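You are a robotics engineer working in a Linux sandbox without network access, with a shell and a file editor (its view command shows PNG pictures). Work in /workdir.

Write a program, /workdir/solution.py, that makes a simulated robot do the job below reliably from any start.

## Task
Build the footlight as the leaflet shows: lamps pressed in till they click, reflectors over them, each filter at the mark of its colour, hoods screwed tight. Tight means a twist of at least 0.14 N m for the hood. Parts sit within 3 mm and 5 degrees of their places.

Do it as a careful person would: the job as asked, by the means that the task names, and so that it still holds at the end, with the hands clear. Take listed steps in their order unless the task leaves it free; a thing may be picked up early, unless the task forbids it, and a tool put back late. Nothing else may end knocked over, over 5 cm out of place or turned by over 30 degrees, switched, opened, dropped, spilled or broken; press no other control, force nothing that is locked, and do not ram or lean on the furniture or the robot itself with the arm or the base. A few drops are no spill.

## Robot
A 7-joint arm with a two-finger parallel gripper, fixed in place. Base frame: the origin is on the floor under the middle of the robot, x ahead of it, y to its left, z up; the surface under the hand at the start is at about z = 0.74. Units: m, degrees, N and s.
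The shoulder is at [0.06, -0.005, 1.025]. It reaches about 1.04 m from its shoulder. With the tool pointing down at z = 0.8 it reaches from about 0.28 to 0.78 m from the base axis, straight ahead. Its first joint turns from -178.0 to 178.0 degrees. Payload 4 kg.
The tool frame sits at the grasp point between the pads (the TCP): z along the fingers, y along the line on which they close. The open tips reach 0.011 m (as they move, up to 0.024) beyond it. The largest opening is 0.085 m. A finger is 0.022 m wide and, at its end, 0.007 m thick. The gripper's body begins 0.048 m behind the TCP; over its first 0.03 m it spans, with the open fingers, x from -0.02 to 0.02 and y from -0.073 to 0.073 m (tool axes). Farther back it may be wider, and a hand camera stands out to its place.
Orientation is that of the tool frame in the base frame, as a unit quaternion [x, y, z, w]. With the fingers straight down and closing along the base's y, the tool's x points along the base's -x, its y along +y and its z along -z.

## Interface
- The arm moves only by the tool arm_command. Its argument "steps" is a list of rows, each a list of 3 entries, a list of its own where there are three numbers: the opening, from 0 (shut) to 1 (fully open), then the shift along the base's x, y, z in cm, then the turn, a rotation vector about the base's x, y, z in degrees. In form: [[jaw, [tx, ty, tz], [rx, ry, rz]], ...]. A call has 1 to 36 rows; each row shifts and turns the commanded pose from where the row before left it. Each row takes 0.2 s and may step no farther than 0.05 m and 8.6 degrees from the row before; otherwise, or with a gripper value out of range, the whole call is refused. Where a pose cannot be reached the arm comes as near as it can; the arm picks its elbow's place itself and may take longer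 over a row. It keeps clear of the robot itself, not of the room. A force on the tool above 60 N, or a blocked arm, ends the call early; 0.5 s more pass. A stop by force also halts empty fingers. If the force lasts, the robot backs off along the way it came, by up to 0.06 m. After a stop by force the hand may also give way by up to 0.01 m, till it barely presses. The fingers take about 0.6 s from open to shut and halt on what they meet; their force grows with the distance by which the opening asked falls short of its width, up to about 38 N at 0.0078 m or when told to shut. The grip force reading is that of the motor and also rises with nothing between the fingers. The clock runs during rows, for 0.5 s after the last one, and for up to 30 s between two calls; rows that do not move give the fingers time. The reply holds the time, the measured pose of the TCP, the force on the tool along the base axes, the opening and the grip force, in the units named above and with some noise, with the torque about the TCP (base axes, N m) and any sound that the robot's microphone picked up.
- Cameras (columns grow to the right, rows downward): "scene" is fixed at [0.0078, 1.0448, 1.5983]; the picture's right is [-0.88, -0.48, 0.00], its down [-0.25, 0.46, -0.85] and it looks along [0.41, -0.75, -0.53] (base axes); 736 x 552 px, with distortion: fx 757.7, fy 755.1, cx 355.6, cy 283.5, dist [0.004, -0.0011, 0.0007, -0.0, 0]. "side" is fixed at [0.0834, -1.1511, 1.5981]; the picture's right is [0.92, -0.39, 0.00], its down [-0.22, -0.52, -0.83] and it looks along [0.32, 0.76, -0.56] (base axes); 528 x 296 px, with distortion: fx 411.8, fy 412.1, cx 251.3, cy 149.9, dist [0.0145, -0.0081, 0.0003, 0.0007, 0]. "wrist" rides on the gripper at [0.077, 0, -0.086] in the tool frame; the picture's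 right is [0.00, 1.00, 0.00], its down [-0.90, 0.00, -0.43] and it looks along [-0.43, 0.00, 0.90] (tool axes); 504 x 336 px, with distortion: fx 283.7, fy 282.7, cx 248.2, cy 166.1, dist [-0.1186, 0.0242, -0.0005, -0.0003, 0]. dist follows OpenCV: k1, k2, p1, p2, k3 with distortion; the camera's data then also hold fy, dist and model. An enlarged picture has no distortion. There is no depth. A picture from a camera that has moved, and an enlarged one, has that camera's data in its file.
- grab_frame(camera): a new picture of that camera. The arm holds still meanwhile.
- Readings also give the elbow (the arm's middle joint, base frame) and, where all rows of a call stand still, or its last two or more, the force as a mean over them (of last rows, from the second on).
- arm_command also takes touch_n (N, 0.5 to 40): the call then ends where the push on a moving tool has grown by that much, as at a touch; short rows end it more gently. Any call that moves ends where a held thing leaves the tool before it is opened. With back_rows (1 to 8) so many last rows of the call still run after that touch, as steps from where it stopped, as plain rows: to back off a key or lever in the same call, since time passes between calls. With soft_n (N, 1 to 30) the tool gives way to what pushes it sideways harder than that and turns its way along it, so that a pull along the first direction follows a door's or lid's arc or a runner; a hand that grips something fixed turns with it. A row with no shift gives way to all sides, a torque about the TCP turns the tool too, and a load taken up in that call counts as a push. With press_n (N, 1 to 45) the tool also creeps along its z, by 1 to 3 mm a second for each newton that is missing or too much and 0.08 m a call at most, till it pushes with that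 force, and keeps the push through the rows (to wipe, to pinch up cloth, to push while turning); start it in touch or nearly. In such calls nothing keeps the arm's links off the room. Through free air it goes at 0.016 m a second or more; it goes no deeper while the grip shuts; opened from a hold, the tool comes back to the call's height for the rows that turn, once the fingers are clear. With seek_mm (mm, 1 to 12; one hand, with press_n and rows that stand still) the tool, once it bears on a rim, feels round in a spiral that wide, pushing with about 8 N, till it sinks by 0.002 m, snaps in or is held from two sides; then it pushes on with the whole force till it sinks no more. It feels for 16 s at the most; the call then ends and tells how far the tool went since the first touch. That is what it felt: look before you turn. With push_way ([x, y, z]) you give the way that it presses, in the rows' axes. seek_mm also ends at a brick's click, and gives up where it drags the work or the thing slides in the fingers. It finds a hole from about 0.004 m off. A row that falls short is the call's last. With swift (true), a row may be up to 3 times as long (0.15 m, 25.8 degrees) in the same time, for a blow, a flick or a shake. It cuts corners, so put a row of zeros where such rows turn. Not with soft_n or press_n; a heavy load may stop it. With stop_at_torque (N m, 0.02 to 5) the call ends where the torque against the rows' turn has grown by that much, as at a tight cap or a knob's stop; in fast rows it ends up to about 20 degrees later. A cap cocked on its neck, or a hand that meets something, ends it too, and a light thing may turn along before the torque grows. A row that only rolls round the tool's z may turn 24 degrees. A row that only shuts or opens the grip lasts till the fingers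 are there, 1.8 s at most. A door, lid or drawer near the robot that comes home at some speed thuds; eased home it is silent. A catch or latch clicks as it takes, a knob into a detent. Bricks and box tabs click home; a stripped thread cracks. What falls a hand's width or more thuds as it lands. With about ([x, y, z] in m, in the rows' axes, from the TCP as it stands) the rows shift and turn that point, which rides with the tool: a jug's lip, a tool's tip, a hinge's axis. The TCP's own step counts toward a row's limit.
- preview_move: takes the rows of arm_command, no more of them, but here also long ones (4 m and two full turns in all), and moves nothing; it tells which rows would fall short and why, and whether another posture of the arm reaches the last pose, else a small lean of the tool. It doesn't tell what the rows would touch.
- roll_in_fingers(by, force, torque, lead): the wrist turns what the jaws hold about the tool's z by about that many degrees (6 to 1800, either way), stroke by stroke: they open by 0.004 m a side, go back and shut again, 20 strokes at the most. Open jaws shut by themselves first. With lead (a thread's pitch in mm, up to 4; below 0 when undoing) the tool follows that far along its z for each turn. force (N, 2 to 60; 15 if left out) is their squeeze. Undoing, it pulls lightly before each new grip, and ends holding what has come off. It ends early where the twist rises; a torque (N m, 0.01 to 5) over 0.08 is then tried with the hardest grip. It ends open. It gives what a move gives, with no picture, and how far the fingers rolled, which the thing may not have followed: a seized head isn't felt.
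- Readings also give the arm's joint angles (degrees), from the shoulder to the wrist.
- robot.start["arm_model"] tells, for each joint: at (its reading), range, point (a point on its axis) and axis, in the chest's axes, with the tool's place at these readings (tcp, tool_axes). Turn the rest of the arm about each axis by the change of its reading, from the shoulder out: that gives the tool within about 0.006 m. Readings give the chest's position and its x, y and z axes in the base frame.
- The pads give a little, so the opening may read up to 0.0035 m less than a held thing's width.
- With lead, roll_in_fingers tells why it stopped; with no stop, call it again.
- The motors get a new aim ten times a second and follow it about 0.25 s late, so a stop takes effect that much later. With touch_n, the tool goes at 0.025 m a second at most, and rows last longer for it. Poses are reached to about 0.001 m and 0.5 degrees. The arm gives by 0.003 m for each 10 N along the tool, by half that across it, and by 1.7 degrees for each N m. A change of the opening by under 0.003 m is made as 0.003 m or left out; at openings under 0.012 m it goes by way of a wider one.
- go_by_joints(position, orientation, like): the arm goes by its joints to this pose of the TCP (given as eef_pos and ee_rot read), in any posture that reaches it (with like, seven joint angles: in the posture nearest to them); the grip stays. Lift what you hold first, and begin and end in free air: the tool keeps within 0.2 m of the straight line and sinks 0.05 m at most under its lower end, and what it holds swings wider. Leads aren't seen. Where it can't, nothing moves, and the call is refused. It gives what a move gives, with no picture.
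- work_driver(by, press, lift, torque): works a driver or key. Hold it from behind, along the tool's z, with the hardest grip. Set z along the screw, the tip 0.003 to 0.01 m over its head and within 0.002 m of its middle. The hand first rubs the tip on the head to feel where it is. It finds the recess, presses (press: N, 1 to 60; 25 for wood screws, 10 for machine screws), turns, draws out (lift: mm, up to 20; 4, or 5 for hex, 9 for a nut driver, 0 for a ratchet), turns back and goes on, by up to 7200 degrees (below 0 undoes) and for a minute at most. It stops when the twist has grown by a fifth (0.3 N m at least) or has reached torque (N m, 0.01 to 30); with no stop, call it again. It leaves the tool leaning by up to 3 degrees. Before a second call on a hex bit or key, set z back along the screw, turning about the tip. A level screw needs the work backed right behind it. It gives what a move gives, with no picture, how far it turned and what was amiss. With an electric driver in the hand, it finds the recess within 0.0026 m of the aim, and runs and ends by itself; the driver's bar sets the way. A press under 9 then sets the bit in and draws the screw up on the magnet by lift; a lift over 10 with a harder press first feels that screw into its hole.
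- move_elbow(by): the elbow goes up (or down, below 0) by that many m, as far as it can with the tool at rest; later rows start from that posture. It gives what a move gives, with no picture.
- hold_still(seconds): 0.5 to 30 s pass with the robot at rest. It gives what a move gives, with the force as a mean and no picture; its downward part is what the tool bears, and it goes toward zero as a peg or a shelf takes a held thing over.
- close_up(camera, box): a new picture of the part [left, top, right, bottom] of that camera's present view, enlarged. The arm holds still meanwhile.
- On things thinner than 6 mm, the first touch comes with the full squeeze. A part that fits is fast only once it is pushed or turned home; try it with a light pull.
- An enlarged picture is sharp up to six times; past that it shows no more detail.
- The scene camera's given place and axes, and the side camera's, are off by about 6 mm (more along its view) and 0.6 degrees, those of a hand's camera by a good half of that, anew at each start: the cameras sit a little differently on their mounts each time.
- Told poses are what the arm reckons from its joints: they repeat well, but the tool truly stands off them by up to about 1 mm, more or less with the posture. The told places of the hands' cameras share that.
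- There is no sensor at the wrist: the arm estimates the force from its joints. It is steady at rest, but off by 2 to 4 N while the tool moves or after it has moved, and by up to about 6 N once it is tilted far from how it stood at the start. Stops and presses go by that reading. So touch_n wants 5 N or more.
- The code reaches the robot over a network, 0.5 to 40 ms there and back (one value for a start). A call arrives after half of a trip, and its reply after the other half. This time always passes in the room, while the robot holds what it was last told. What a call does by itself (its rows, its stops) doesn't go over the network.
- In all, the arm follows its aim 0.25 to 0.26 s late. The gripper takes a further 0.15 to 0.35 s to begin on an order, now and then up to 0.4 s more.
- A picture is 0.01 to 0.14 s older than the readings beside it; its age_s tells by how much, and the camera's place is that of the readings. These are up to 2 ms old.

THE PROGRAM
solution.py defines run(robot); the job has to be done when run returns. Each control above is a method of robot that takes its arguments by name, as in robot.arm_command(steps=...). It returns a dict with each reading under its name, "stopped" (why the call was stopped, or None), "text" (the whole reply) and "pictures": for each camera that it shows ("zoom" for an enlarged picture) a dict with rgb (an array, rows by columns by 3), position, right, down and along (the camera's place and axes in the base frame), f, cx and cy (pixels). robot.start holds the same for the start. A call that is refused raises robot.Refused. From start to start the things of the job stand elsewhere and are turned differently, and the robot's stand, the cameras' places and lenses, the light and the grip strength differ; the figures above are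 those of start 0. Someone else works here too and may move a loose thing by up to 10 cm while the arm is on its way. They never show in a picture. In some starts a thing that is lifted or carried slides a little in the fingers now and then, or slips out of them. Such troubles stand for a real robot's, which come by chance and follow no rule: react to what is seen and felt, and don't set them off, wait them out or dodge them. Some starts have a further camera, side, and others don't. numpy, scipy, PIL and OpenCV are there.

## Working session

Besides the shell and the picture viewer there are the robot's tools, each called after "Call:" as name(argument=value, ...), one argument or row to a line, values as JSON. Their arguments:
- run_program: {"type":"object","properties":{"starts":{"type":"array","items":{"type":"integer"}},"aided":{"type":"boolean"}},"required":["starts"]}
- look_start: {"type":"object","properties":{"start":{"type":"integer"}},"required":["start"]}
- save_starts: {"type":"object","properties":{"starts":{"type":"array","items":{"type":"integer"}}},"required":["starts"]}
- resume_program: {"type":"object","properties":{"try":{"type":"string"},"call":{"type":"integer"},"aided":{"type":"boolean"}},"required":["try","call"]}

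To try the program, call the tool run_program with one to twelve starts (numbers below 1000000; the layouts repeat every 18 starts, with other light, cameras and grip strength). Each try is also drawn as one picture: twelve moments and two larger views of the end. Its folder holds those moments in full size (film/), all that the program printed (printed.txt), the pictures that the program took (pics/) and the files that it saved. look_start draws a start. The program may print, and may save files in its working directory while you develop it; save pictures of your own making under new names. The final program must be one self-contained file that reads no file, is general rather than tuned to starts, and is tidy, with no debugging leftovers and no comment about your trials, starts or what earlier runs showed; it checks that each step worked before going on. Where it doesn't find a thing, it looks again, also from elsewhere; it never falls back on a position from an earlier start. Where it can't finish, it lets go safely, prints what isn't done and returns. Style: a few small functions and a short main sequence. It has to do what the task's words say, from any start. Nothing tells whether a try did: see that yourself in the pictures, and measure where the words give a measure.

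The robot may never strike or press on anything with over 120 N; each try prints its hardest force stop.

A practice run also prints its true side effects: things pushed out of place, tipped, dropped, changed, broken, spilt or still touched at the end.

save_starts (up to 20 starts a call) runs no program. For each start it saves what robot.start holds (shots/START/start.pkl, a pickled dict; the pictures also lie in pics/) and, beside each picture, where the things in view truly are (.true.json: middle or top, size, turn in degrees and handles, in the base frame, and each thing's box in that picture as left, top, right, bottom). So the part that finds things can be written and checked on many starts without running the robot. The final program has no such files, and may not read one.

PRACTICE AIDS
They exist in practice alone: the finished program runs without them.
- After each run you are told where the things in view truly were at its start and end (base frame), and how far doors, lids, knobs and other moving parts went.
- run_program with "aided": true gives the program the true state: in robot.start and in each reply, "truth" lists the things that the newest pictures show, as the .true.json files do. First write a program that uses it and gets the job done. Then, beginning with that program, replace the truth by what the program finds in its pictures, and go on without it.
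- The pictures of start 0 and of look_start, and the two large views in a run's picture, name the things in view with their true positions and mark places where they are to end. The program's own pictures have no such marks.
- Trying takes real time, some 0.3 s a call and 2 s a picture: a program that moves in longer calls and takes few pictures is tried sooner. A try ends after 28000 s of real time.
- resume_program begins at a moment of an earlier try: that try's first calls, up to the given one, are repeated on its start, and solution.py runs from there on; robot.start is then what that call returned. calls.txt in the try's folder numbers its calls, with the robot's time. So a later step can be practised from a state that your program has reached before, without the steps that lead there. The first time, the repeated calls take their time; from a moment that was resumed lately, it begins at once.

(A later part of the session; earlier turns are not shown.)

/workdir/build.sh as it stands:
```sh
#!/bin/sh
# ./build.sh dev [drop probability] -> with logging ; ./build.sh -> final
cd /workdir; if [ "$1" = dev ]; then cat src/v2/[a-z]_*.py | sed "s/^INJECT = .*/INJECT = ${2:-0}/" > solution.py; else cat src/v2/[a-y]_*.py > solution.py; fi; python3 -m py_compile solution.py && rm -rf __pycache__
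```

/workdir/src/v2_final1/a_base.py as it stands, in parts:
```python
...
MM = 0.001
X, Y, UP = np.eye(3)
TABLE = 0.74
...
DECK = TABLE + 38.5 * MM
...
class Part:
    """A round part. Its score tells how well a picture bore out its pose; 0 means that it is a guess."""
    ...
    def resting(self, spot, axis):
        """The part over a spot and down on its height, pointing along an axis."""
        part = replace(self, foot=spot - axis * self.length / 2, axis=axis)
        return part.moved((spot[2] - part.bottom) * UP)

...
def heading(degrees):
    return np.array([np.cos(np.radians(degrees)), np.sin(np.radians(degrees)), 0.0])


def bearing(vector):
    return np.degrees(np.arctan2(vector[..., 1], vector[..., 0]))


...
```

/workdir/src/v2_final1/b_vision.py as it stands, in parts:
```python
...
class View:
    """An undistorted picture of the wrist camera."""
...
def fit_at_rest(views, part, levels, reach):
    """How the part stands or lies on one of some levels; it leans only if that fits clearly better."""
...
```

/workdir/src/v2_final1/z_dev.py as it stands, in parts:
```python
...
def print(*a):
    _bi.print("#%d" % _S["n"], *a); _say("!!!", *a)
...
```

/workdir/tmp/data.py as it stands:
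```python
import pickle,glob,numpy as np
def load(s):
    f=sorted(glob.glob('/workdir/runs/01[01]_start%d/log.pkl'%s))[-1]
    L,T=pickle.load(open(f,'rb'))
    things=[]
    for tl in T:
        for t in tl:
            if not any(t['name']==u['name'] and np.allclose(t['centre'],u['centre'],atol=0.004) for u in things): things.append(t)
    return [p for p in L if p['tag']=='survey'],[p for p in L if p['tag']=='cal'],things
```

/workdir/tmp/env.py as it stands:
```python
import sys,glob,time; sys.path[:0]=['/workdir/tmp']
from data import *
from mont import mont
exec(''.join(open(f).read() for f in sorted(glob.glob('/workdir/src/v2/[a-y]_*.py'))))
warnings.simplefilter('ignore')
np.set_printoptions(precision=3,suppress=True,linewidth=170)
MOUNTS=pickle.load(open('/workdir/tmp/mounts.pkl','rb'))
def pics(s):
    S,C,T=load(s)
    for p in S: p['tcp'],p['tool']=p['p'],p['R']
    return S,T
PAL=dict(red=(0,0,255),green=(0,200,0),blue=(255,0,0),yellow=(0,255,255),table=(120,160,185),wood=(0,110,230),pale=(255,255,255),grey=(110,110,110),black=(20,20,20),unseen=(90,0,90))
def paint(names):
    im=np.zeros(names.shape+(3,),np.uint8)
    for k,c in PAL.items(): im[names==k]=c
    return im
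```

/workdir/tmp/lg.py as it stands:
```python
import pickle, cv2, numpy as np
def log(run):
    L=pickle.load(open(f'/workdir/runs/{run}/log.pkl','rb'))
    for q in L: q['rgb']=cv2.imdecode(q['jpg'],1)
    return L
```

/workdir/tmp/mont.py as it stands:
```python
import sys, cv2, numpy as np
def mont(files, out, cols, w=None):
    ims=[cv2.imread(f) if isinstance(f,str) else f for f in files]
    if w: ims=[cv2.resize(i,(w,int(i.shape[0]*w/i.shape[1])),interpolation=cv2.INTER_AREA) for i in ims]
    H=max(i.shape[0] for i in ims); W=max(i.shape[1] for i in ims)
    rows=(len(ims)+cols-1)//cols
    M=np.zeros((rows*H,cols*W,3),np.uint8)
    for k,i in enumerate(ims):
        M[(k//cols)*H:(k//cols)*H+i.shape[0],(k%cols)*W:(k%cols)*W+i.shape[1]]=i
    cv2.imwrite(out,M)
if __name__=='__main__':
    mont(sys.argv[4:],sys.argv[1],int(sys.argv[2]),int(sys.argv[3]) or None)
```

Call:
run_program(
  starts=[67,68,69,70,72,73],
)

```text
start 67: the program ran to its end; ended at 999 s after 547 calls; force stops 0; side effects: none; picture: runs/031_start67/film.png
truly, at the start (base frame, m): footlight housing middle [0.506, 0.129, 0.768], turned -105.0 degrees; reflector middle [0.705, 0.588, 0.76], turned -61.0 degrees; red filter middle [0.649, 0.202, 0.75], turned 172.0 degrees; reflector middle [0.665, 0.324, 0.76], turned -92.0 degrees; green filter middle [0.648, -0.042, 0.75], turned 165.0 degrees; reflector middle [0.746, 0.496, 0.76], turned -97.0 degrees; blue filter middle [0.715, 0.198, 0.75], turned -12.0 degrees; reflector middle [0.776, 0.427, 0.76], turned 82.0 degrees; yellow filter middle [0.686, 0.122, 0.75], turned -118.0 degrees; lamp middle [0.373, 0.355, 0.748], turned 12.0 degrees; hood middle [0.443, -0.165, 0.77], turned -116.0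 degrees; lamp middle [0.615, 0.468, 0.748], turned -128.0 degrees; hood middle [0.554, -0.323, 0.77], turned -1.0 degrees; lamp middle [0.332, 0.305, 0.748], turned -124.0 degrees; hood middle [0.536, -0.13, 0.77], turned -119.0 degrees; lamp middle [0.523, 0.359, 0.763], turned -90.0 degrees
truly, at the end (base frame, m): footlight housing middle [0.506, 0.129, 0.768], turned -105.0 degrees; reflector middle [0.54, 0.254, 0.807], turned -122.0 degrees; red filter middle [0.539, 0.254, 0.831], turned 180.0 degrees; reflector middle [0.473, 0.006, 0.807], turned -178.0 degrees; green filter middle [0.517, 0.171, 0.831], turned -172.0 degrees; reflector middle [0.517, 0.171, 0.807], turned -174.0 degrees; blue filter middle [0.495, 0.088, 0.831], turned -17.0 degrees; reflector middle [0.495, 0.088, 0.807], turned -27.0 degrees; yellow filter middle [0.473, 0.006, 0.831], turned -128.0 degrees; lamp middle [0.495, 0.088, 0.804], turned -41.0 degrees; hood middle [0.472, 0.005, 0.81], turned -79.0 degrees; hood middle [0.517, 0.171, 0.81], turned 64.0 degrees; lamp middle [0.472, 0.005, 0.804], turned 9.0 degrees; hood middle [0.495, 0.088, 0.81], turned -78.0 degrees; hood middle [0.539, 0.254, 0.81], turned 53.0 degrees; lamp rack middle [0.523, 0.427, 0.748], turned -90.0 degrees
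Mishap: stopped in row 17: the held thing left the tool; the commanded pose is now the measured one

start 68: the program ran to its end; ended at 1200 s after 732 calls; force stops 0; side effects: none; picture: runs/031_start68/film.png
truly, at the start (base frame, m): footlight housing middle [0.468, -0.221, 0.768], turned -160.0 degrees; reflector middle [0.659, 0.188, 0.76], turned 154.0 degrees; red filter middle [0.735, -0.208, 0.75], turned -10.0 degrees; reflector middle [0.639, -0.036, 0.76], turned 165.0 degrees; green filter middle [0.749, -0.355, 0.75], turned 109.0 degrees; reflector middle [0.862, 0.131, 0.76], turned -13.0 degrees; blue filter middle [0.765, -0.132, 0.75], turned 158.0 degrees; reflector middle [0.726, -0.014, 0.76], turned -16.0 degrees; yellow filter middle [0.711, -0.287, 0.75], turned -97.0 degrees; lamp middle [0.477, 0.195, 0.748], turned 13.0 degrees; hood middle [0.37, -0.436, 0.77], turned -80.0 degrees; lamp middle [0.671, 0.116, 0.748], turned -136.0 degrees; hood middle [0.4, -0.628, 0.77], turned -93.0 degrees; lamp middle [0.467, -0.029, 0.748], turned -21.0 degrees; hood middle [0.657, -0.391, 0.77], turned -107.0 degrees; lamp middle [0.548, -0.071, 0.748], turned 144.0 degrees
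truly, at the end (base frame, m): footlight housing middle [0.468, -0.221, 0.768], turned -160.0 degrees; reflector middle [0.659, 0.188, 0.76], turned 154.0 degrees; red filter middle [0.735, -0.208, 0.75], turned -10.0 degrees; reflector middle [0.639, -0.036, 0.76], turned 165.0 degrees; green filter middle [0.749, -0.355, 0.75], turned 109.0 degrees; reflector middle [0.862, 0.131, 0.76], turned -13.0 degrees; blue filter middle [0.765, -0.132, 0.75], turned 158.0 degrees; reflector middle [0.726, -0.014, 0.76], turned -16.0 degrees; yellow filter middle [0.711, -0.287, 0.75], turned -97.0 degrees; lamp middle [0.346, -0.264, 0.804], turned -126.0 degrees; hood middle [0.37, -0.436, 0.77], turned -80.0 degrees; lamp middle [0.508, -0.207, 0.804], turned -82.0 degrees; hood middle [0.4, -0.628, 0.77], turned -93.0 degrees; lamp middle [0.394, -0.173, 0.748], turned 109.0 degrees; hood middle [0.657, -0.391, 0.77], turned -107.0 degrees; lamp middle [0.427, -0.235, 0.804], turned -13.0 degrees
Mishap: the lamp is not where it was
Mishap: the fingers met something beside the lamp
Mishap: no lamp is to be seen
Mishap: the lamp is not where it was
Mishap: the lamp is not where it was
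Mishap: no lamp is to be seen
Mishap: the lamp is not where it was
Mishap: the lamp is not where it was
Mishap: the lamp is not where it was
Mishap: the lamp is not where it was
Not done: lamp at the red mark, click at the red mark, reflector at the yellow mark, reflector at the blue mark, reflector at the green mark, reflector at the red mark, filter at the yellow mark, filter at the blue mark, filter at the green mark, filter at the red mark, hood at the yellow mark, twist at the yellow mark, hood at the blue mark, twist at the blue mark, hood at the green mark, twist at the green mark, hood at the red mark, twist at the red mark

start 69: the program ran to its end; ended at 896 s after 454 calls; force stops 0; side effects: none; picture: runs/031_start69/film.png
truly, at the start (base frame, m): footlight housing middle [0.426, -0.195, 0.768], turned -43.0 degrees; reflector middle [0.647, 0.209, 0.76], turned -35.0 degrees; red filter middle [0.695, -0.156, 0.75], turned -112.0 degrees; reflector middle [0.64, 0.056, 0.76], turned 171.0 degrees; green filter middle [0.689, -0.292, 0.75], turned -82.0 degrees; reflector middle [0.732, 0.226, 0.76], turned 159.0 degrees; blue filter middle [0.646, -0.073, 0.75], turned 33.0 degrees; reflector middle [0.723, 0.087, 0.76], turned 37.0 degrees; yellow filter middle [0.642, -0.224, 0.75], turned -86.0 degrees; lamp middle [0.577, 0.278, 0.748], turned -35.0 degrees; hood middle [0.553, -0.441, 0.77], turned -85.0 degrees; lamp middle [0.51, 0.153, 0.763], turned -96.0 degrees; hood middle [0.391, -0.475, 0.77], turned -15.0 degrees; lamp middle [0.505, 0.108, 0.763], turned -96.0 degrees; hood middle [0.637, -0.426, 0.77], turned 98.0 degrees; lamp middle [0.649, -0.006, 0.748], turned -103.0 degrees
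truly, at the end (base frame, m): footlight housing middle [0.426, -0.195, 0.768], turned -43.0 degrees; reflector middle [0.458, -0.225, 0.807], turned -79.0 degrees; red filter middle [0.333, -0.107, 0.831], turned -117.0 degrees; reflector middle [0.52, -0.284, 0.807], turned 137.0 degrees; green filter middle [0.394, -0.165, 0.831], turned -10.0 degrees; reflector middle [0.333, -0.106, 0.807], turned -101.0 degrees; blue filter middle [0.457, -0.225, 0.831], turned 13.0 degrees; reflector middle [0.395, -0.165, 0.807], turned 8.0 degrees; yellow filter middle [0.52, -0.284, 0.831], turned -95.0 degrees; lamp middle [0.395, -0.165, 0.804], turned -28.0 degrees; hood middle [0.457, -0.224, 0.81], turned -70.0 degrees; lamp middle [0.457, -0.224, 0.804], turned -140.0 degrees; hood middle [0.52, -0.283, 0.81], turned 7.0 degrees; lamp middle [0.52, -0.283, 0.804], turned -166.0 degrees; hood middle [0.395, -0.165, 0.81], turned -128.0 degrees; lamp middle [0.333, -0.106, 0.804], turned -18.0 degrees

start 70: the program ran to its end; ended at 1048 s after 561 calls; force stops 0; side effects: none; picture: runs/031_start70/film.png
truly, at the start (base frame, m): footlight housing middle [0.506, -0.155, 0.768], turned -92.0 degrees; reflector middle [0.618, 0.225, 0.76], turned -75.0 degrees; red filter middle [0.611, -0.245, 0.75], turned -5.0 degrees; reflector middle [0.617, 0.131, 0.76], turned -115.0 degrees; green filter middle [0.622, -0.333, 0.75], turned 175.0 degrees; reflector middle [0.74, 0.198, 0.76], turned -75.0 degrees; blue filter middle [0.655, -0.101, 0.75], turned 119.0 degrees; reflector middle [0.683, 0.048, 0.76], turned -44.0 degrees; yellow filter middle [0.699, -0.212, 0.75], turned 89.0 degrees; lamp middle [0.713, 0.308, 0.748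], turned -110.0 degrees; hood middle [0.399, -0.434, 0.77], turned -163.0 degrees; lamp middle [0.435, 0.155, 0.748], turned -97.0 degrees; hood middle [0.527, -0.561, 0.77], turned -85.0 degrees; lamp middle [0.487, 0.119, 0.748], turned 166.0 degrees; hood middle [0.696, -0.374, 0.77], turned -90.0 degrees; lamp middle [0.615, 0.002, 0.748], turned 75.0 degrees
truly, at the end (base frame, m): footlight housing middle [0.506, -0.155, 0.768], turned -92.0 degrees; reflector middle [0.505, -0.199, 0.807], turned -118.0 degrees; red filter middle [0.51, -0.027, 0.831], turned 13.0 degrees; reflector middle [0.502, -0.284, 0.807], turned -156.0 degrees; green filter middle [0.507, -0.113, 0.831], turned -170.0 degrees; reflector middle [0.51, -0.027, 0.807], turned -93.0 degrees; blue filter middle [0.505, -0.199, 0.831], turned 107.0 degrees; reflector middle [0.507, -0.113, 0.807], turned -60.0 degrees; yellow filter middle [0.502, -0.284, 0.831], turned 76.0 degrees; lamp middle [0.51, -0.026, 0.804], turned -60.0 degrees; hood middle [0.502, -0.284, 0.81], turned -143.0 degrees; lamp middle [0.502, -0.284, 0.804], turned 31.0 degrees; hood middle [0.505, -0.198, 0.81], turned -74.0 degrees; lamp middle [0.505, -0.198, 0.804], turned 15.0 degrees; hood middle [0.507, -0.112, 0.81], turned -105.0 degrees; lamp middle [0.507, -0.112, 0.804], turned 150.0 degrees
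Mishap: the lamp is not where it was

start 72: the program ran to its end; ended at 1015 s after 548 calls; force stops 0; side effects: none; picture: runs/031_start72/film.png
truly, at the start (base frame, m): footlight housing middle [0.448, -0.061, 0.768], turned -115.0 degrees; reflector middle [0.657, 0.344, 0.76], turned 107.0 degrees; red filter middle [0.652, 0.041, 0.75], turned 114.0 degrees; reflector middle [0.685, 0.152, 0.76], turned -77.0 degrees; green filter middle [0.686, -0.162, 0.75], turned -70.0 degrees; reflector middle [0.768, 0.394, 0.76], turned 27.0 degrees; blue filter middle [0.736, 0.039, 0.75], turned -80.0 degrees; reflector middle [0.733, 0.266, 0.76], turned 59.0 degrees; yellow filter middle [0.665, -0.075, 0.75], turned -41.0 degrees; lamp middle [0.42, 0.265, 0.748], turned 90.0 degrees; hood middle [0.427, -0.306, 0.77], turned -136.0 degrees; lamp middle [0.423, 0.19, 0.748], turned 107.0 degrees; hood middle [0.504, -0.46, 0.77], turned 55.0 degrees; lamp middle [0.474, 0.235, 0.748], turned -162.0 degrees; hood middle [0.683, -0.249, 0.77], turned -129.0 degrees; lamp middle [0.649, 0.217, 0.748], turned -48.0 degrees
truly, at the end (base frame, m): footlight housing middle [0.448, -0.061, 0.768], turned -115.0 degrees; reflector middle [0.43, -0.1, 0.807], turned -10.0 degrees; red filter middle [0.502, 0.057, 0.831], turned 117.0 degrees; reflector middle [0.394, -0.179, 0.807], turned -114.0 degrees; green filter middle [0.465, -0.021, 0.831], turned -14.0 degrees; reflector middle [0.502, 0.056, 0.807], turned -47.0 degrees; blue filter middle [0.43, -0.1, 0.831], turned -171.0 degrees; reflector middle [0.465, -0.021, 0.807], turned -23.0 degrees; yellow filter middle [0.393, -0.178, 0.831], turned -59.0 degrees; hood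 middle [0.394, -0.178, 0.81], turned -154.0 degrees; hood middle [0.43, -0.1, 0.81], turned 115.0 degrees; hood middle [0.466, -0.022, 0.81], turned -169.0 degrees; hood middle [0.502, 0.056, 0.81], turned -107.0 degrees; lamp rack middle [0.573, 0.277, 0.748], turned -90.0 degrees; footlight leaflet middle [0.901, -0.06, 0.873], turned -90.0 degrees
Mishap: stopped in row 10: the held thing left the tool; the commanded pose is now the measured one

start 73: the program ran to its end; ended at 1008 s after 509 calls; force stops 0; side effects: none; picture: runs/031_start73/film.png
truly, at the start (base frame, m): footlight housing middle [0.603, -0.238, 0.768], turned -90.0 degrees; reflector middle [0.663, 0.107, 0.76], turned -90.0 degrees; red filter middle [0.705, -0.2, 0.75], turned -12.0 degrees; reflector middle [0.64, 0.009, 0.76], turned -66.0 degrees; green filter middle [0.735, -0.381, 0.75], turned 133.0 degrees; reflector middle [0.829, 0.051, 0.76], turned -40.0 degrees; blue filter middle [0.752, -0.104, 0.75], turned -103.0 degrees; reflector middle [0.722, 0.001, 0.76], turned -93.0 degrees; yellow filter middle [0.73, -0.274, 0.75], turned -10.0 degrees; lamp middle [0.642, 0.164, 0.748], turned 132.0 degrees; hood middle [0.416, -0.394, 0.77], turned 49.0 degrees; lamp middle [0.468, 0.132, 0.748], turned 167.0 degrees; hood middle [0.402, -0.53, 0.77], turned 145.0 degrees; lamp middle [0.4, -0.074, 0.748], turned -132.0 degrees; hood middle [0.686, -0.465, 0.77], turned -84.0 degrees; lamp middle [0.462, -0.075, 0.748], turned -29.0 degrees
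truly, at the end (base frame, m): footlight housing middle [0.603, -0.238, 0.768], turned -90.0 degrees; reflector middle [0.603, -0.282, 0.807], turned -124.0 degrees; red filter middle [0.603, -0.11, 0.831], turned -8.0 degrees; reflector middle [0.603, -0.368, 0.807], turned -98.0 degrees; green filter middle [0.602, -0.195, 0.831], turned 157.0 degrees; reflector middle [0.602, -0.11, 0.807], turned -25.0 degrees; blue filter middle [0.602, -0.282, 0.831], turned -120.0 degrees; reflector middle [0.603, -0.196, 0.807], turned -112.0 degrees; yellow filter middle [0.603, -0.368, 0.831], turned -21.0 degrees; hood middle [0.603, -0.367, 0.81], turned 62.0 degrees; hood middle [0.603, -0.281, 0.81], turned 158.0 degrees; hood middle [0.603, -0.195, 0.81], turned -157.0 degrees; hood middle [0.602, -0.109, 0.81], turned -158.0 degrees; lamp rack middle [0.573, 0.077, 0.748], turned -90.0 degrees; footlight leaflet middle [0.907, -0.218, 0.873], turned -90.0 degrees
```

```bash
cd /workdir; ls runs/031_start68 runs/031_start68/film; ls runs/031_start68/pics | wc -l; ls runs/031_start68/pics | head -4; head -c 700 runs/031_start68/calls.txt; grep -n -i -E "touch|stop" runs/031_start68/calls.txt | cut -c1-200 | head -30
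```

```text
runs/031_start68:
calls.txt
film
film.png
pics
printed.txt
solution.py

runs/031_start68/film:
00_0s.png
01_41s.png
02_78s.png
03_122s.png
04_177s.png
05_255s.png
06_369s.png
07_548s.png
08_761s.png
09_907s.png
10_1062s.png
11_1200s.png
436
000_scene.json
000_scene.png
000_side.json
000_side.png
1 1.1 s arm_command
2 8.3 s go_by_joints
3 9.8 s arm_command
4 10.5 s arm_command
5 10.6 s close_up
6 12.1 s arm_command
7 12.1 s close_up
8 13.4 s arm_command
9 13.4 s close_up
10 16.3 s arm_command
11 16.4 s close_up
12 18.4 s arm_command
13 18.4 s close_up
14 19.9 s arm_command
15 19.9 s close_up
16 21.6 s arm_command
17 21.6 s close_up
18 22.9 s arm_command
19 22.9 s close_up
20 24.3 s arm_command
21 24.3 s close_up
22 26.6 s arm_command
23 26.6 s close_up
24 28.1 s arm_command
25 28.1 s close_up
26 29.4 s arm_command
27 29.4 s close_up
28 40.6 s arm_command
29 41.3 s arm_command
30 41.3 s close_up
31 45.4 s arm_command
32 46.1 s arm_command
33 46.1 s close_up
34 47.7 s arm_command
35 47
```

View /workdir/runs/031_start68/film.png

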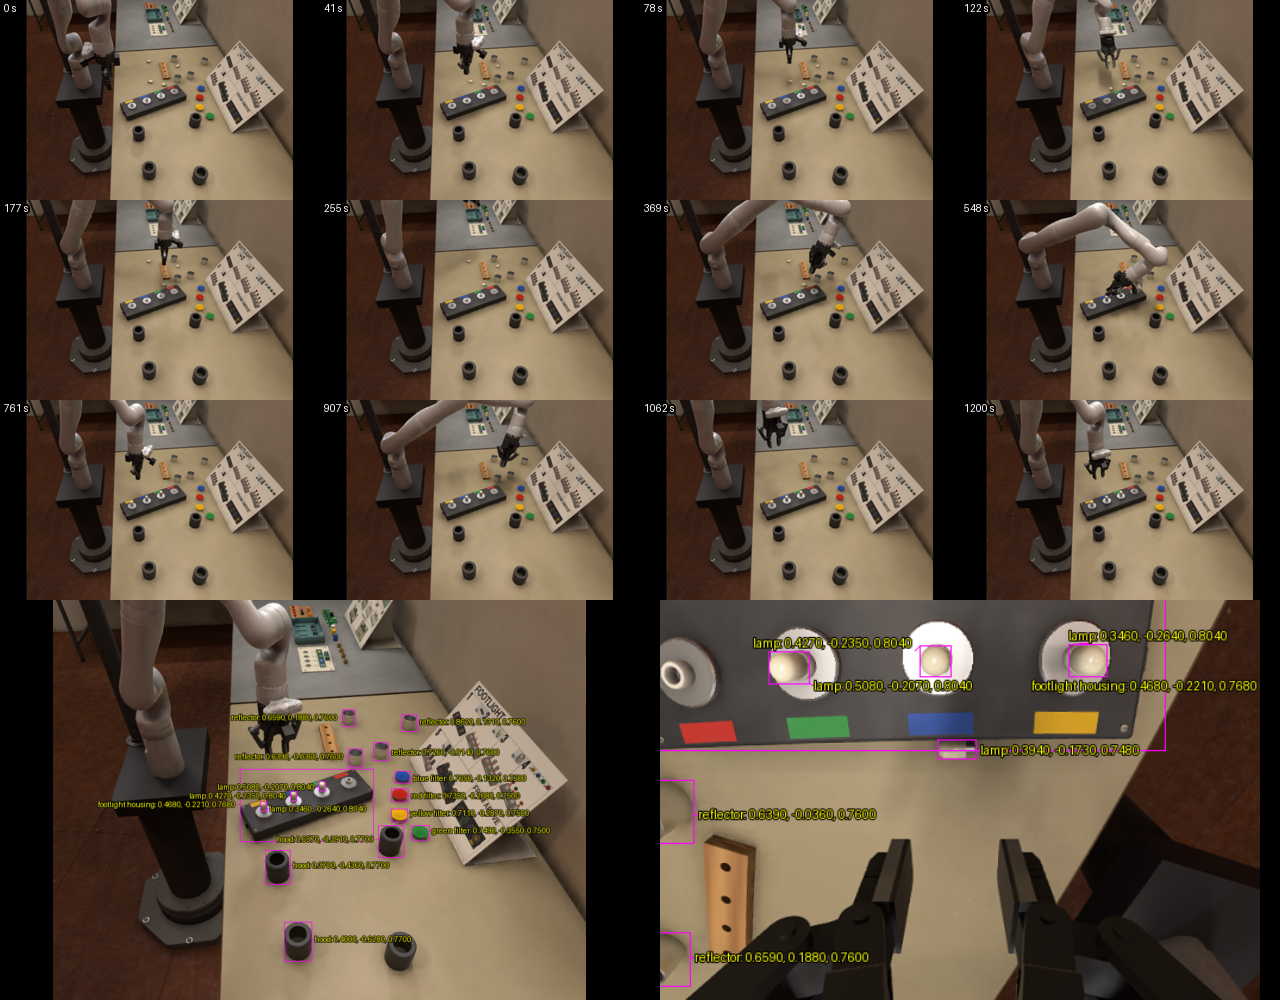

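```bash
cd /workdir && ./build.sh dev 0 && grep -n -E "^(INJECT|MISLEAD)" solution.py
```

```text
1332:INJECT = 0
1343:MISLEAD = 0
```

Call:
run_program(
  starts=[68],
)

```text
start 68: the program ran to its end; ended at 961 s after 508 calls; force stops 0; side effects: none; picture: runs/032_start68/film.png
truly, at the start (base frame, m): footlight housing middle [0.468, -0.221, 0.768], turned -160.0 degrees; reflector middle [0.659, 0.188, 0.76], turned 154.0 degrees; red filter middle [0.735, -0.208, 0.75], turned -10.0 degrees; reflector middle [0.639, -0.036, 0.76], turned 165.0 degrees; green filter middle [0.749, -0.355, 0.75], turned 109.0 degrees; reflector middle [0.862, 0.131, 0.76], turned -13.0 degrees; blue filter middle [0.765, -0.132, 0.75], turned 158.0 degrees; reflector middle [0.726, -0.014, 0.76], turned -16.0 degrees; yellow filter middle [0.711, -0.287, 0.75], turned -97.0 degrees; lamp middle [0.477, 0.195, 0.748], turned 13.0 degrees; hood middle [0.37, -0.436, 0.77], turned -80.0 degrees; lamp middle [0.671, 0.116, 0.748], turned -136.0 degrees; hood middle [0.4, -0.628, 0.77], turned -93.0 degrees; lamp middle [0.467, -0.029, 0.748], turned -21.0 degrees; hood middle [0.657, -0.391, 0.77], turned -107.0 degrees; lamp middle [0.548, -0.071, 0.748], turned 144.0 degrees
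truly, at the end (base frame, m): footlight housing middle [0.468, -0.221, 0.768], turned -160.0 degrees; reflector middle [0.427, -0.235, 0.807], turned 108.0 degrees; red filter middle [0.589, -0.178, 0.831], turned -11.0 degrees; reflector middle [0.347, -0.264, 0.807], turned 130.0 degrees; green filter middle [0.507, -0.206, 0.831], turned -173.0 degrees; reflector middle [0.59, -0.178, 0.807], turned -38.0 degrees; blue filter middle [0.427, -0.235, 0.831], turned 153.0 degrees; reflector middle [0.508, -0.206, 0.807], turned -37.0 degrees; yellow filter middle [0.346, -0.264, 0.831], turned -53.0 degrees; lamp middle [0.427, -0.235, 0.804], turned -59.0 degrees; hood middle [0.346, -0.264, 0.81], turned -65.0 degrees; lamp middle [0.589, -0.178, 0.804], turned -92.0 degrees; hood middle [0.427, -0.235, 0.81], turned -49.0 degrees; lamp middle [0.346, -0.264, 0.804], turned -10.0 degrees; hood middle [0.508, -0.206, 0.81], turned -97.0 degrees; lamp middle [0.508, -0.206, 0.804], turned -83.0 degrees
real 965 s, cpu 47 s
```

```bash
cd /workdir && cp -r runs/031_start68/pics tmp/p68 && cd tmp && ls p68 | sed -n 5,10p; cat p68/$(ls p68 | grep json | sed -n 30p); python3 - <<'E'
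import json,glob,numpy as np
o=[]
for f in sorted(glob.glob('p68/*zoom*.json')) or sorted(glob.glob('p68/*.json'))[3:]:
    d=json.load(open(f))
    o.append('%s:%d'%(f[4:7],d.get('f',0))) if d.get('f',0)>400 else o.append('.')
print(' '.join(o))
E
```

```text
000_wrist.json
000_wrist.png
006_zoom.json
006_zoom.png
008_zoom.json
008_zoom.png
{"position": [0.5413, -0.1152, 0.9976], "right": [-0.2073, -0.9783, -0.0039], "down": [-0.8826, 0.1853, 0.432], "along": [-0.4219, 0.093, -0.9019], "f": 898.8, "cx": 250.9, "cy": 319.0, "age_s": 0.028}. . . . . . . . . . . . 036:1357 040:908 042:907 044:908 047:908 053:908 055:908 057:917 060:908 066:899 071:900 077:899 085:921 087:759 101:898 107:926 . . . . . . . . . . . . 144:898 149:908 153:908 158:909 162:900 167:900 172:898 178:906 . . . . . . . . . . . . 214:908 218:900 224:900 229:900 233:899 239:900 244:540 249:541 254:537 260:541 264:541 269:541 273:541 279:541 284:544 289:541 293:541 299:926 301:771 312:899 318:926 321:782 327:782 332:886 349:936 352:782 357:782 364:879 380:926 383:782 389:782 394:886 . . . . . . . . . . . . 436:908 442:903 . . . . . . . . . . . . 476:898 480:899 485:900 490:899 495:904 . . . . . . . . . . . . 529:899 533:900 538:908 543:908 547:908 552:899 557:541 562:541 566:541 570:544 575:541 579:541 583:541 587:540 592:537 596:544 . . . . . . . . . . . . 628:899 633:903 . . . . . . . . . . . . 666:899 670:909 675:900 680:900 686:895 . . . . . . . . . . . . 719:909 723:898 728:908 734:900 738:899 743:908 749:895 . . . . . . . . . . . . 782:899 787:895
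```

```bash
cd /workdir/tmp && cat > s44.py <<'E'
import sys,cv2,glob
from mont import mont
ims=[]
for i in sys.argv[4].split(','):
    im=cv2.imread(f'{sys.argv[1]}/%03d_zoom.png'%int(i)); im=cv2.resize(im,(504,336)); cv2.putText(im,i,(6,30),0,1,(0,255,0),2); ims.append(im)
mont(ims,'/workdir/tmp/o.png',int(sys.argv[2]),int(sys.argv[3]))
E
python3 s44.py p68 6 260 66,71,101,107,144,149,153,158,162,167,172,178,214,218,224,229,233,239,436,442,476,480,485,490,495,529,533,538,543,547,552,628,633,666,670,675,680,686,743,749,782,787
```

```text
(no output)
```

View /workdir/tmp/o.png

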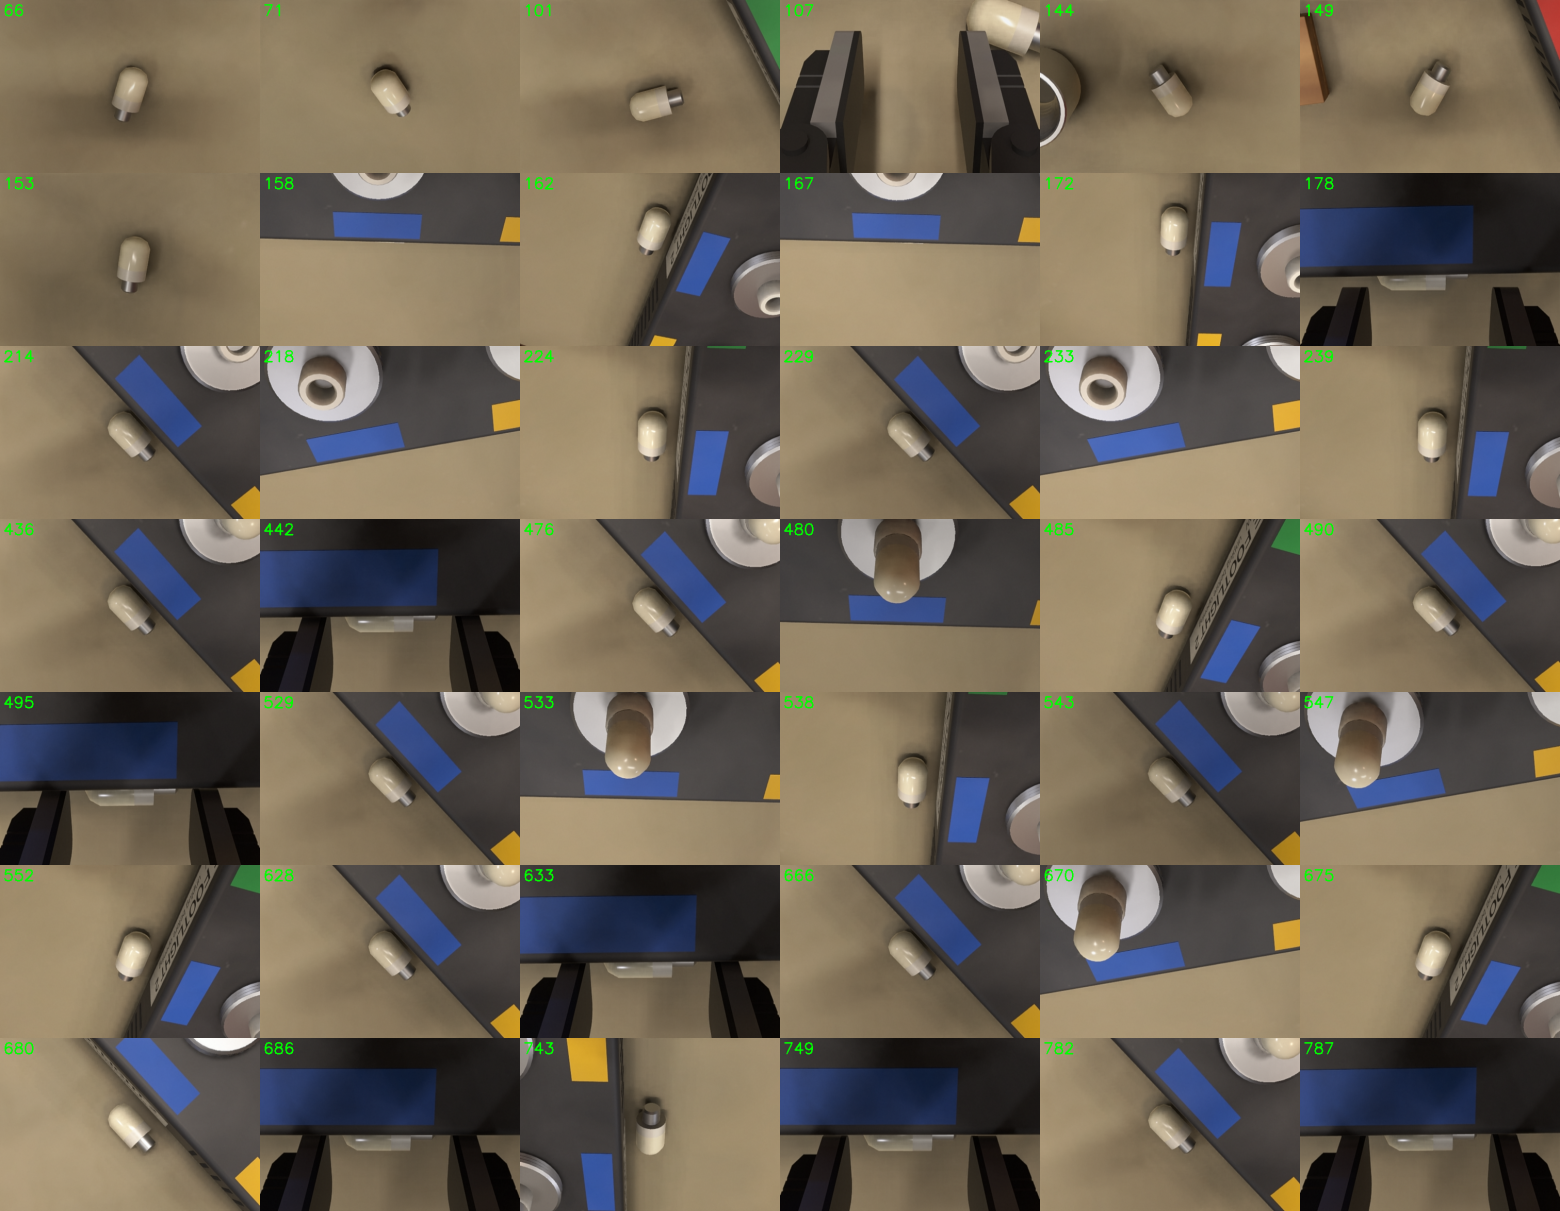

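```bash
cd /workdir/tmp && cat jb.py; cat > s45.py <<'E'
from env import *
from lg import log
import json
L=log('032_start68'); mount=L[-1]['mount']
def pic(i):
    d={k:np.array(v) for k,v in json.load(open('p68/%03d_zoom.json'%i)).items()}; d['rgb']=cv2.imread('p68/%03d_zoom.png'%i)[...,::-1].copy()
    q=L[0]; C=np.column_stack([q['right'],q['down'],q['along']]); d['tool']=np.column_stack([d['right'],d['down'],d['along']])@C.T@q['tool']
    d['tcp']=d['position']-d['tool']@q['tool'].T@(q['position']-q['tcp']); return d
if __name__=='__main__':
  n=heading(110); c=np.array([.468,-.221,0]); a=heading(20)
  for i in (101,107,178,442,495,633,686,749,787):
    d=pic(i); T=d['tool']; tip=d['tcp']+T[:,2]*.023
    print(i,d['tcp'],'yaw %.0f tilt %.0f'%(bearing(T[:,1])+90,np.degrees(np.arcsin(T[2,0]))),'tip from wall %.1f along %.1f'%(((tip-c)@n-.055)/MM,(tip-c)@a/MM))
  for ids in ([214],[436],[158,162],[167,172],[218,224]):
    r=fit_at_rest([View(pic(i),mount) for i in ids],Part('lamp',0*UP).resting(np.array([.394,-.173,TABLE]),X),[TABLE] if len(ids)==1 else [TABLE,DECK],.016)
    print(ids,'%.2f'%r.score,r.middle,r.axis,'from wall %.1f along %.1f'%(((r.middle-c)@n-.055)/MM,(r.middle-c)@a/MM))
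E
python3 s45.py; grep -v "^  #" ../runs/032_start68/trace.txt | sed -n 12,13p | cut -c1-300; sed -n 160,185p ../runs/031_start68/calls.txt | tr '\n' ';'
```

```text
from env import *
from lg import log
class FakeArm(Arm):
    def __init__(s,pose=np.array([.45,0,.95,0,0])):
        s.shoulder=np.array([0.06,-0.005,1.025]); s.opening=0.03; s.mount=np.zeros(6); s.set(pose)
    def set(s,pose): s.reading=dict(eef_pos=pose[:3],ee_rot=Rotation.from_matrix(attitude(*pose[3:])).as_quat(),finger_gap=0.02)
    def can_follow(s,p): return True
def job_of(run,k=0):
    L=log(run); P=[q for q in L if q['where'].endswith('look_round')]
    mount=[q['mount'] for q in L if 'mount' in q][-1]
    j=Job.__new__(Job); j.arm=FakeArm(); j.arm.mount=mount
    socks=Survey(P[:12],mount).sockets(); j.done={s:[] for s in socks}
    j.bench=Bench(Survey(P[12*k:12*k+12],mount),socks,[]); j.held=None
    return j,L
101 [ 0.465 -0.099  0.912] yaw -12 tilt -0 tip from wall 61.1 along 39.6
107 [ 0.463 -0.089  0.792] yaw -87 tilt 45 tip from wall 55.5 along 35.5
178 [ 0.392 -0.17   0.791] yaw -72 tilt 0 tip from wall 18.4 along -53.9
442 [ 0.394 -0.174  0.79 ] yaw -71 tilt 0 tip from wall 14.3 along -53.7
495 [ 0.394 -0.173  0.791] yaw -71 tilt 0 tip from wall 15.0 along -53.1
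633 [ 0.394 -0.174  0.79 ] yaw -71 tilt 0 tip from wall 14.3 along -53.6
686 [ 0.394 -0.173  0.79 ] yaw -70 tilt -0 tip from wall 15.2 along -53.7
749 [ 0.394 -0.173  0.79 ] yaw -71 tilt -0 tip from wall 15.8 along -53.3
787 [ 0.394 -0.173  0.79 ] yaw -71 tilt -0 tip from wall 15.4 along -53.3
[214] 0.45 [ 0.394 -0.173  0.748] [0.947 0.322 0.   ] from wall 15.3 along -53.1
[436] 0.46 [ 0.394 -0.173  0.748] [0.945 0.327 0.   ] from wall 15.3 along -52.7
[158, 162] 0.30 [ 0.396 -0.174  0.748] [0.951 0.308 0.   ] from wall 13.7 along -51.4
[167, 172] 0.28 [ 0.396 -0.174  0.748] [0.945 0.326 0.   ] from wall 13.8 along -51.3
[218, 224] 0.32 [ 0.395 -0.173  0.748] [0.939 0.343 0.   ] from wall 15.4 along -52.5
    fit[20] measure_housing socket 0.86 [ 345.3 -264.8  791.8] d [ 1.3 -2.8  0.3] ax [  0   0 100] 0s
    mount [-0.  -1.  -0.6  1.5 -1.  -0. ] [('yellow', array([ 346.3, -263.5,  786.5])), ('blue', array([ 427.2, -234.8,  786.5])), ('green', array([ 508.2, -205.8,  786.5])), ('red', array([ 589.4, -177. ,  786.5]))]
160 243.1 s arm_command;161 243.2 s close_up;162 245.3 s arm_command;163 245.3 s close_up;164 246.7 s arm_command;165 246.7 s close_up;166 248.2 s arm_command;167 248.2 s close_up;168 249.8 s arm_command;169 249.9 s close_up;170 251.2 s arm_command;171 251.2 s close_up;172 252.6 s arm_command;173 252.6 s close_up;174 254.7 s arm_command;175 254.7 s close_up;176 256.1 s arm_command;177 256.1 s close_up;178 257.4 s arm_command;179 257.4 s close_up;180 271.1 s preview_move;181 275.4 s arm_command;182 276.1 s arm_command;183 276.1 s close_up;184 277.9 s preview_move;185 281.1 s arm_command;
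```

```bash
cd /workdir && ls src/v2 && wc -l src/v2/* && cat build.sh
```

```text
a_base.py
b_vision.py
c_map.py
d_arm.py
e_job.py
z_dev.py
  120 src/v2/a_base.py
  166 src/v2/b_vision.py
  167 src/v2/c_map.py
  217 src/v2/d_arm.py
  586 src/v2/e_job.py
  106 src/v2/z_dev.py
 1362 total
#!/bin/sh
# ./build.sh dev [drop probability] -> with logging ; ./build.sh -> final
cd /workdir; if [ "$1" = dev ]; then cat src/v2/[a-z]_*.py | sed "s/^INJECT = .*/INJECT = ${2:-0}/" > solution.py; else cat src/v2/[a-y]_*.py > solution.py; fi; python3 -m py_compile solution.py && rm -rf __pycache__
```

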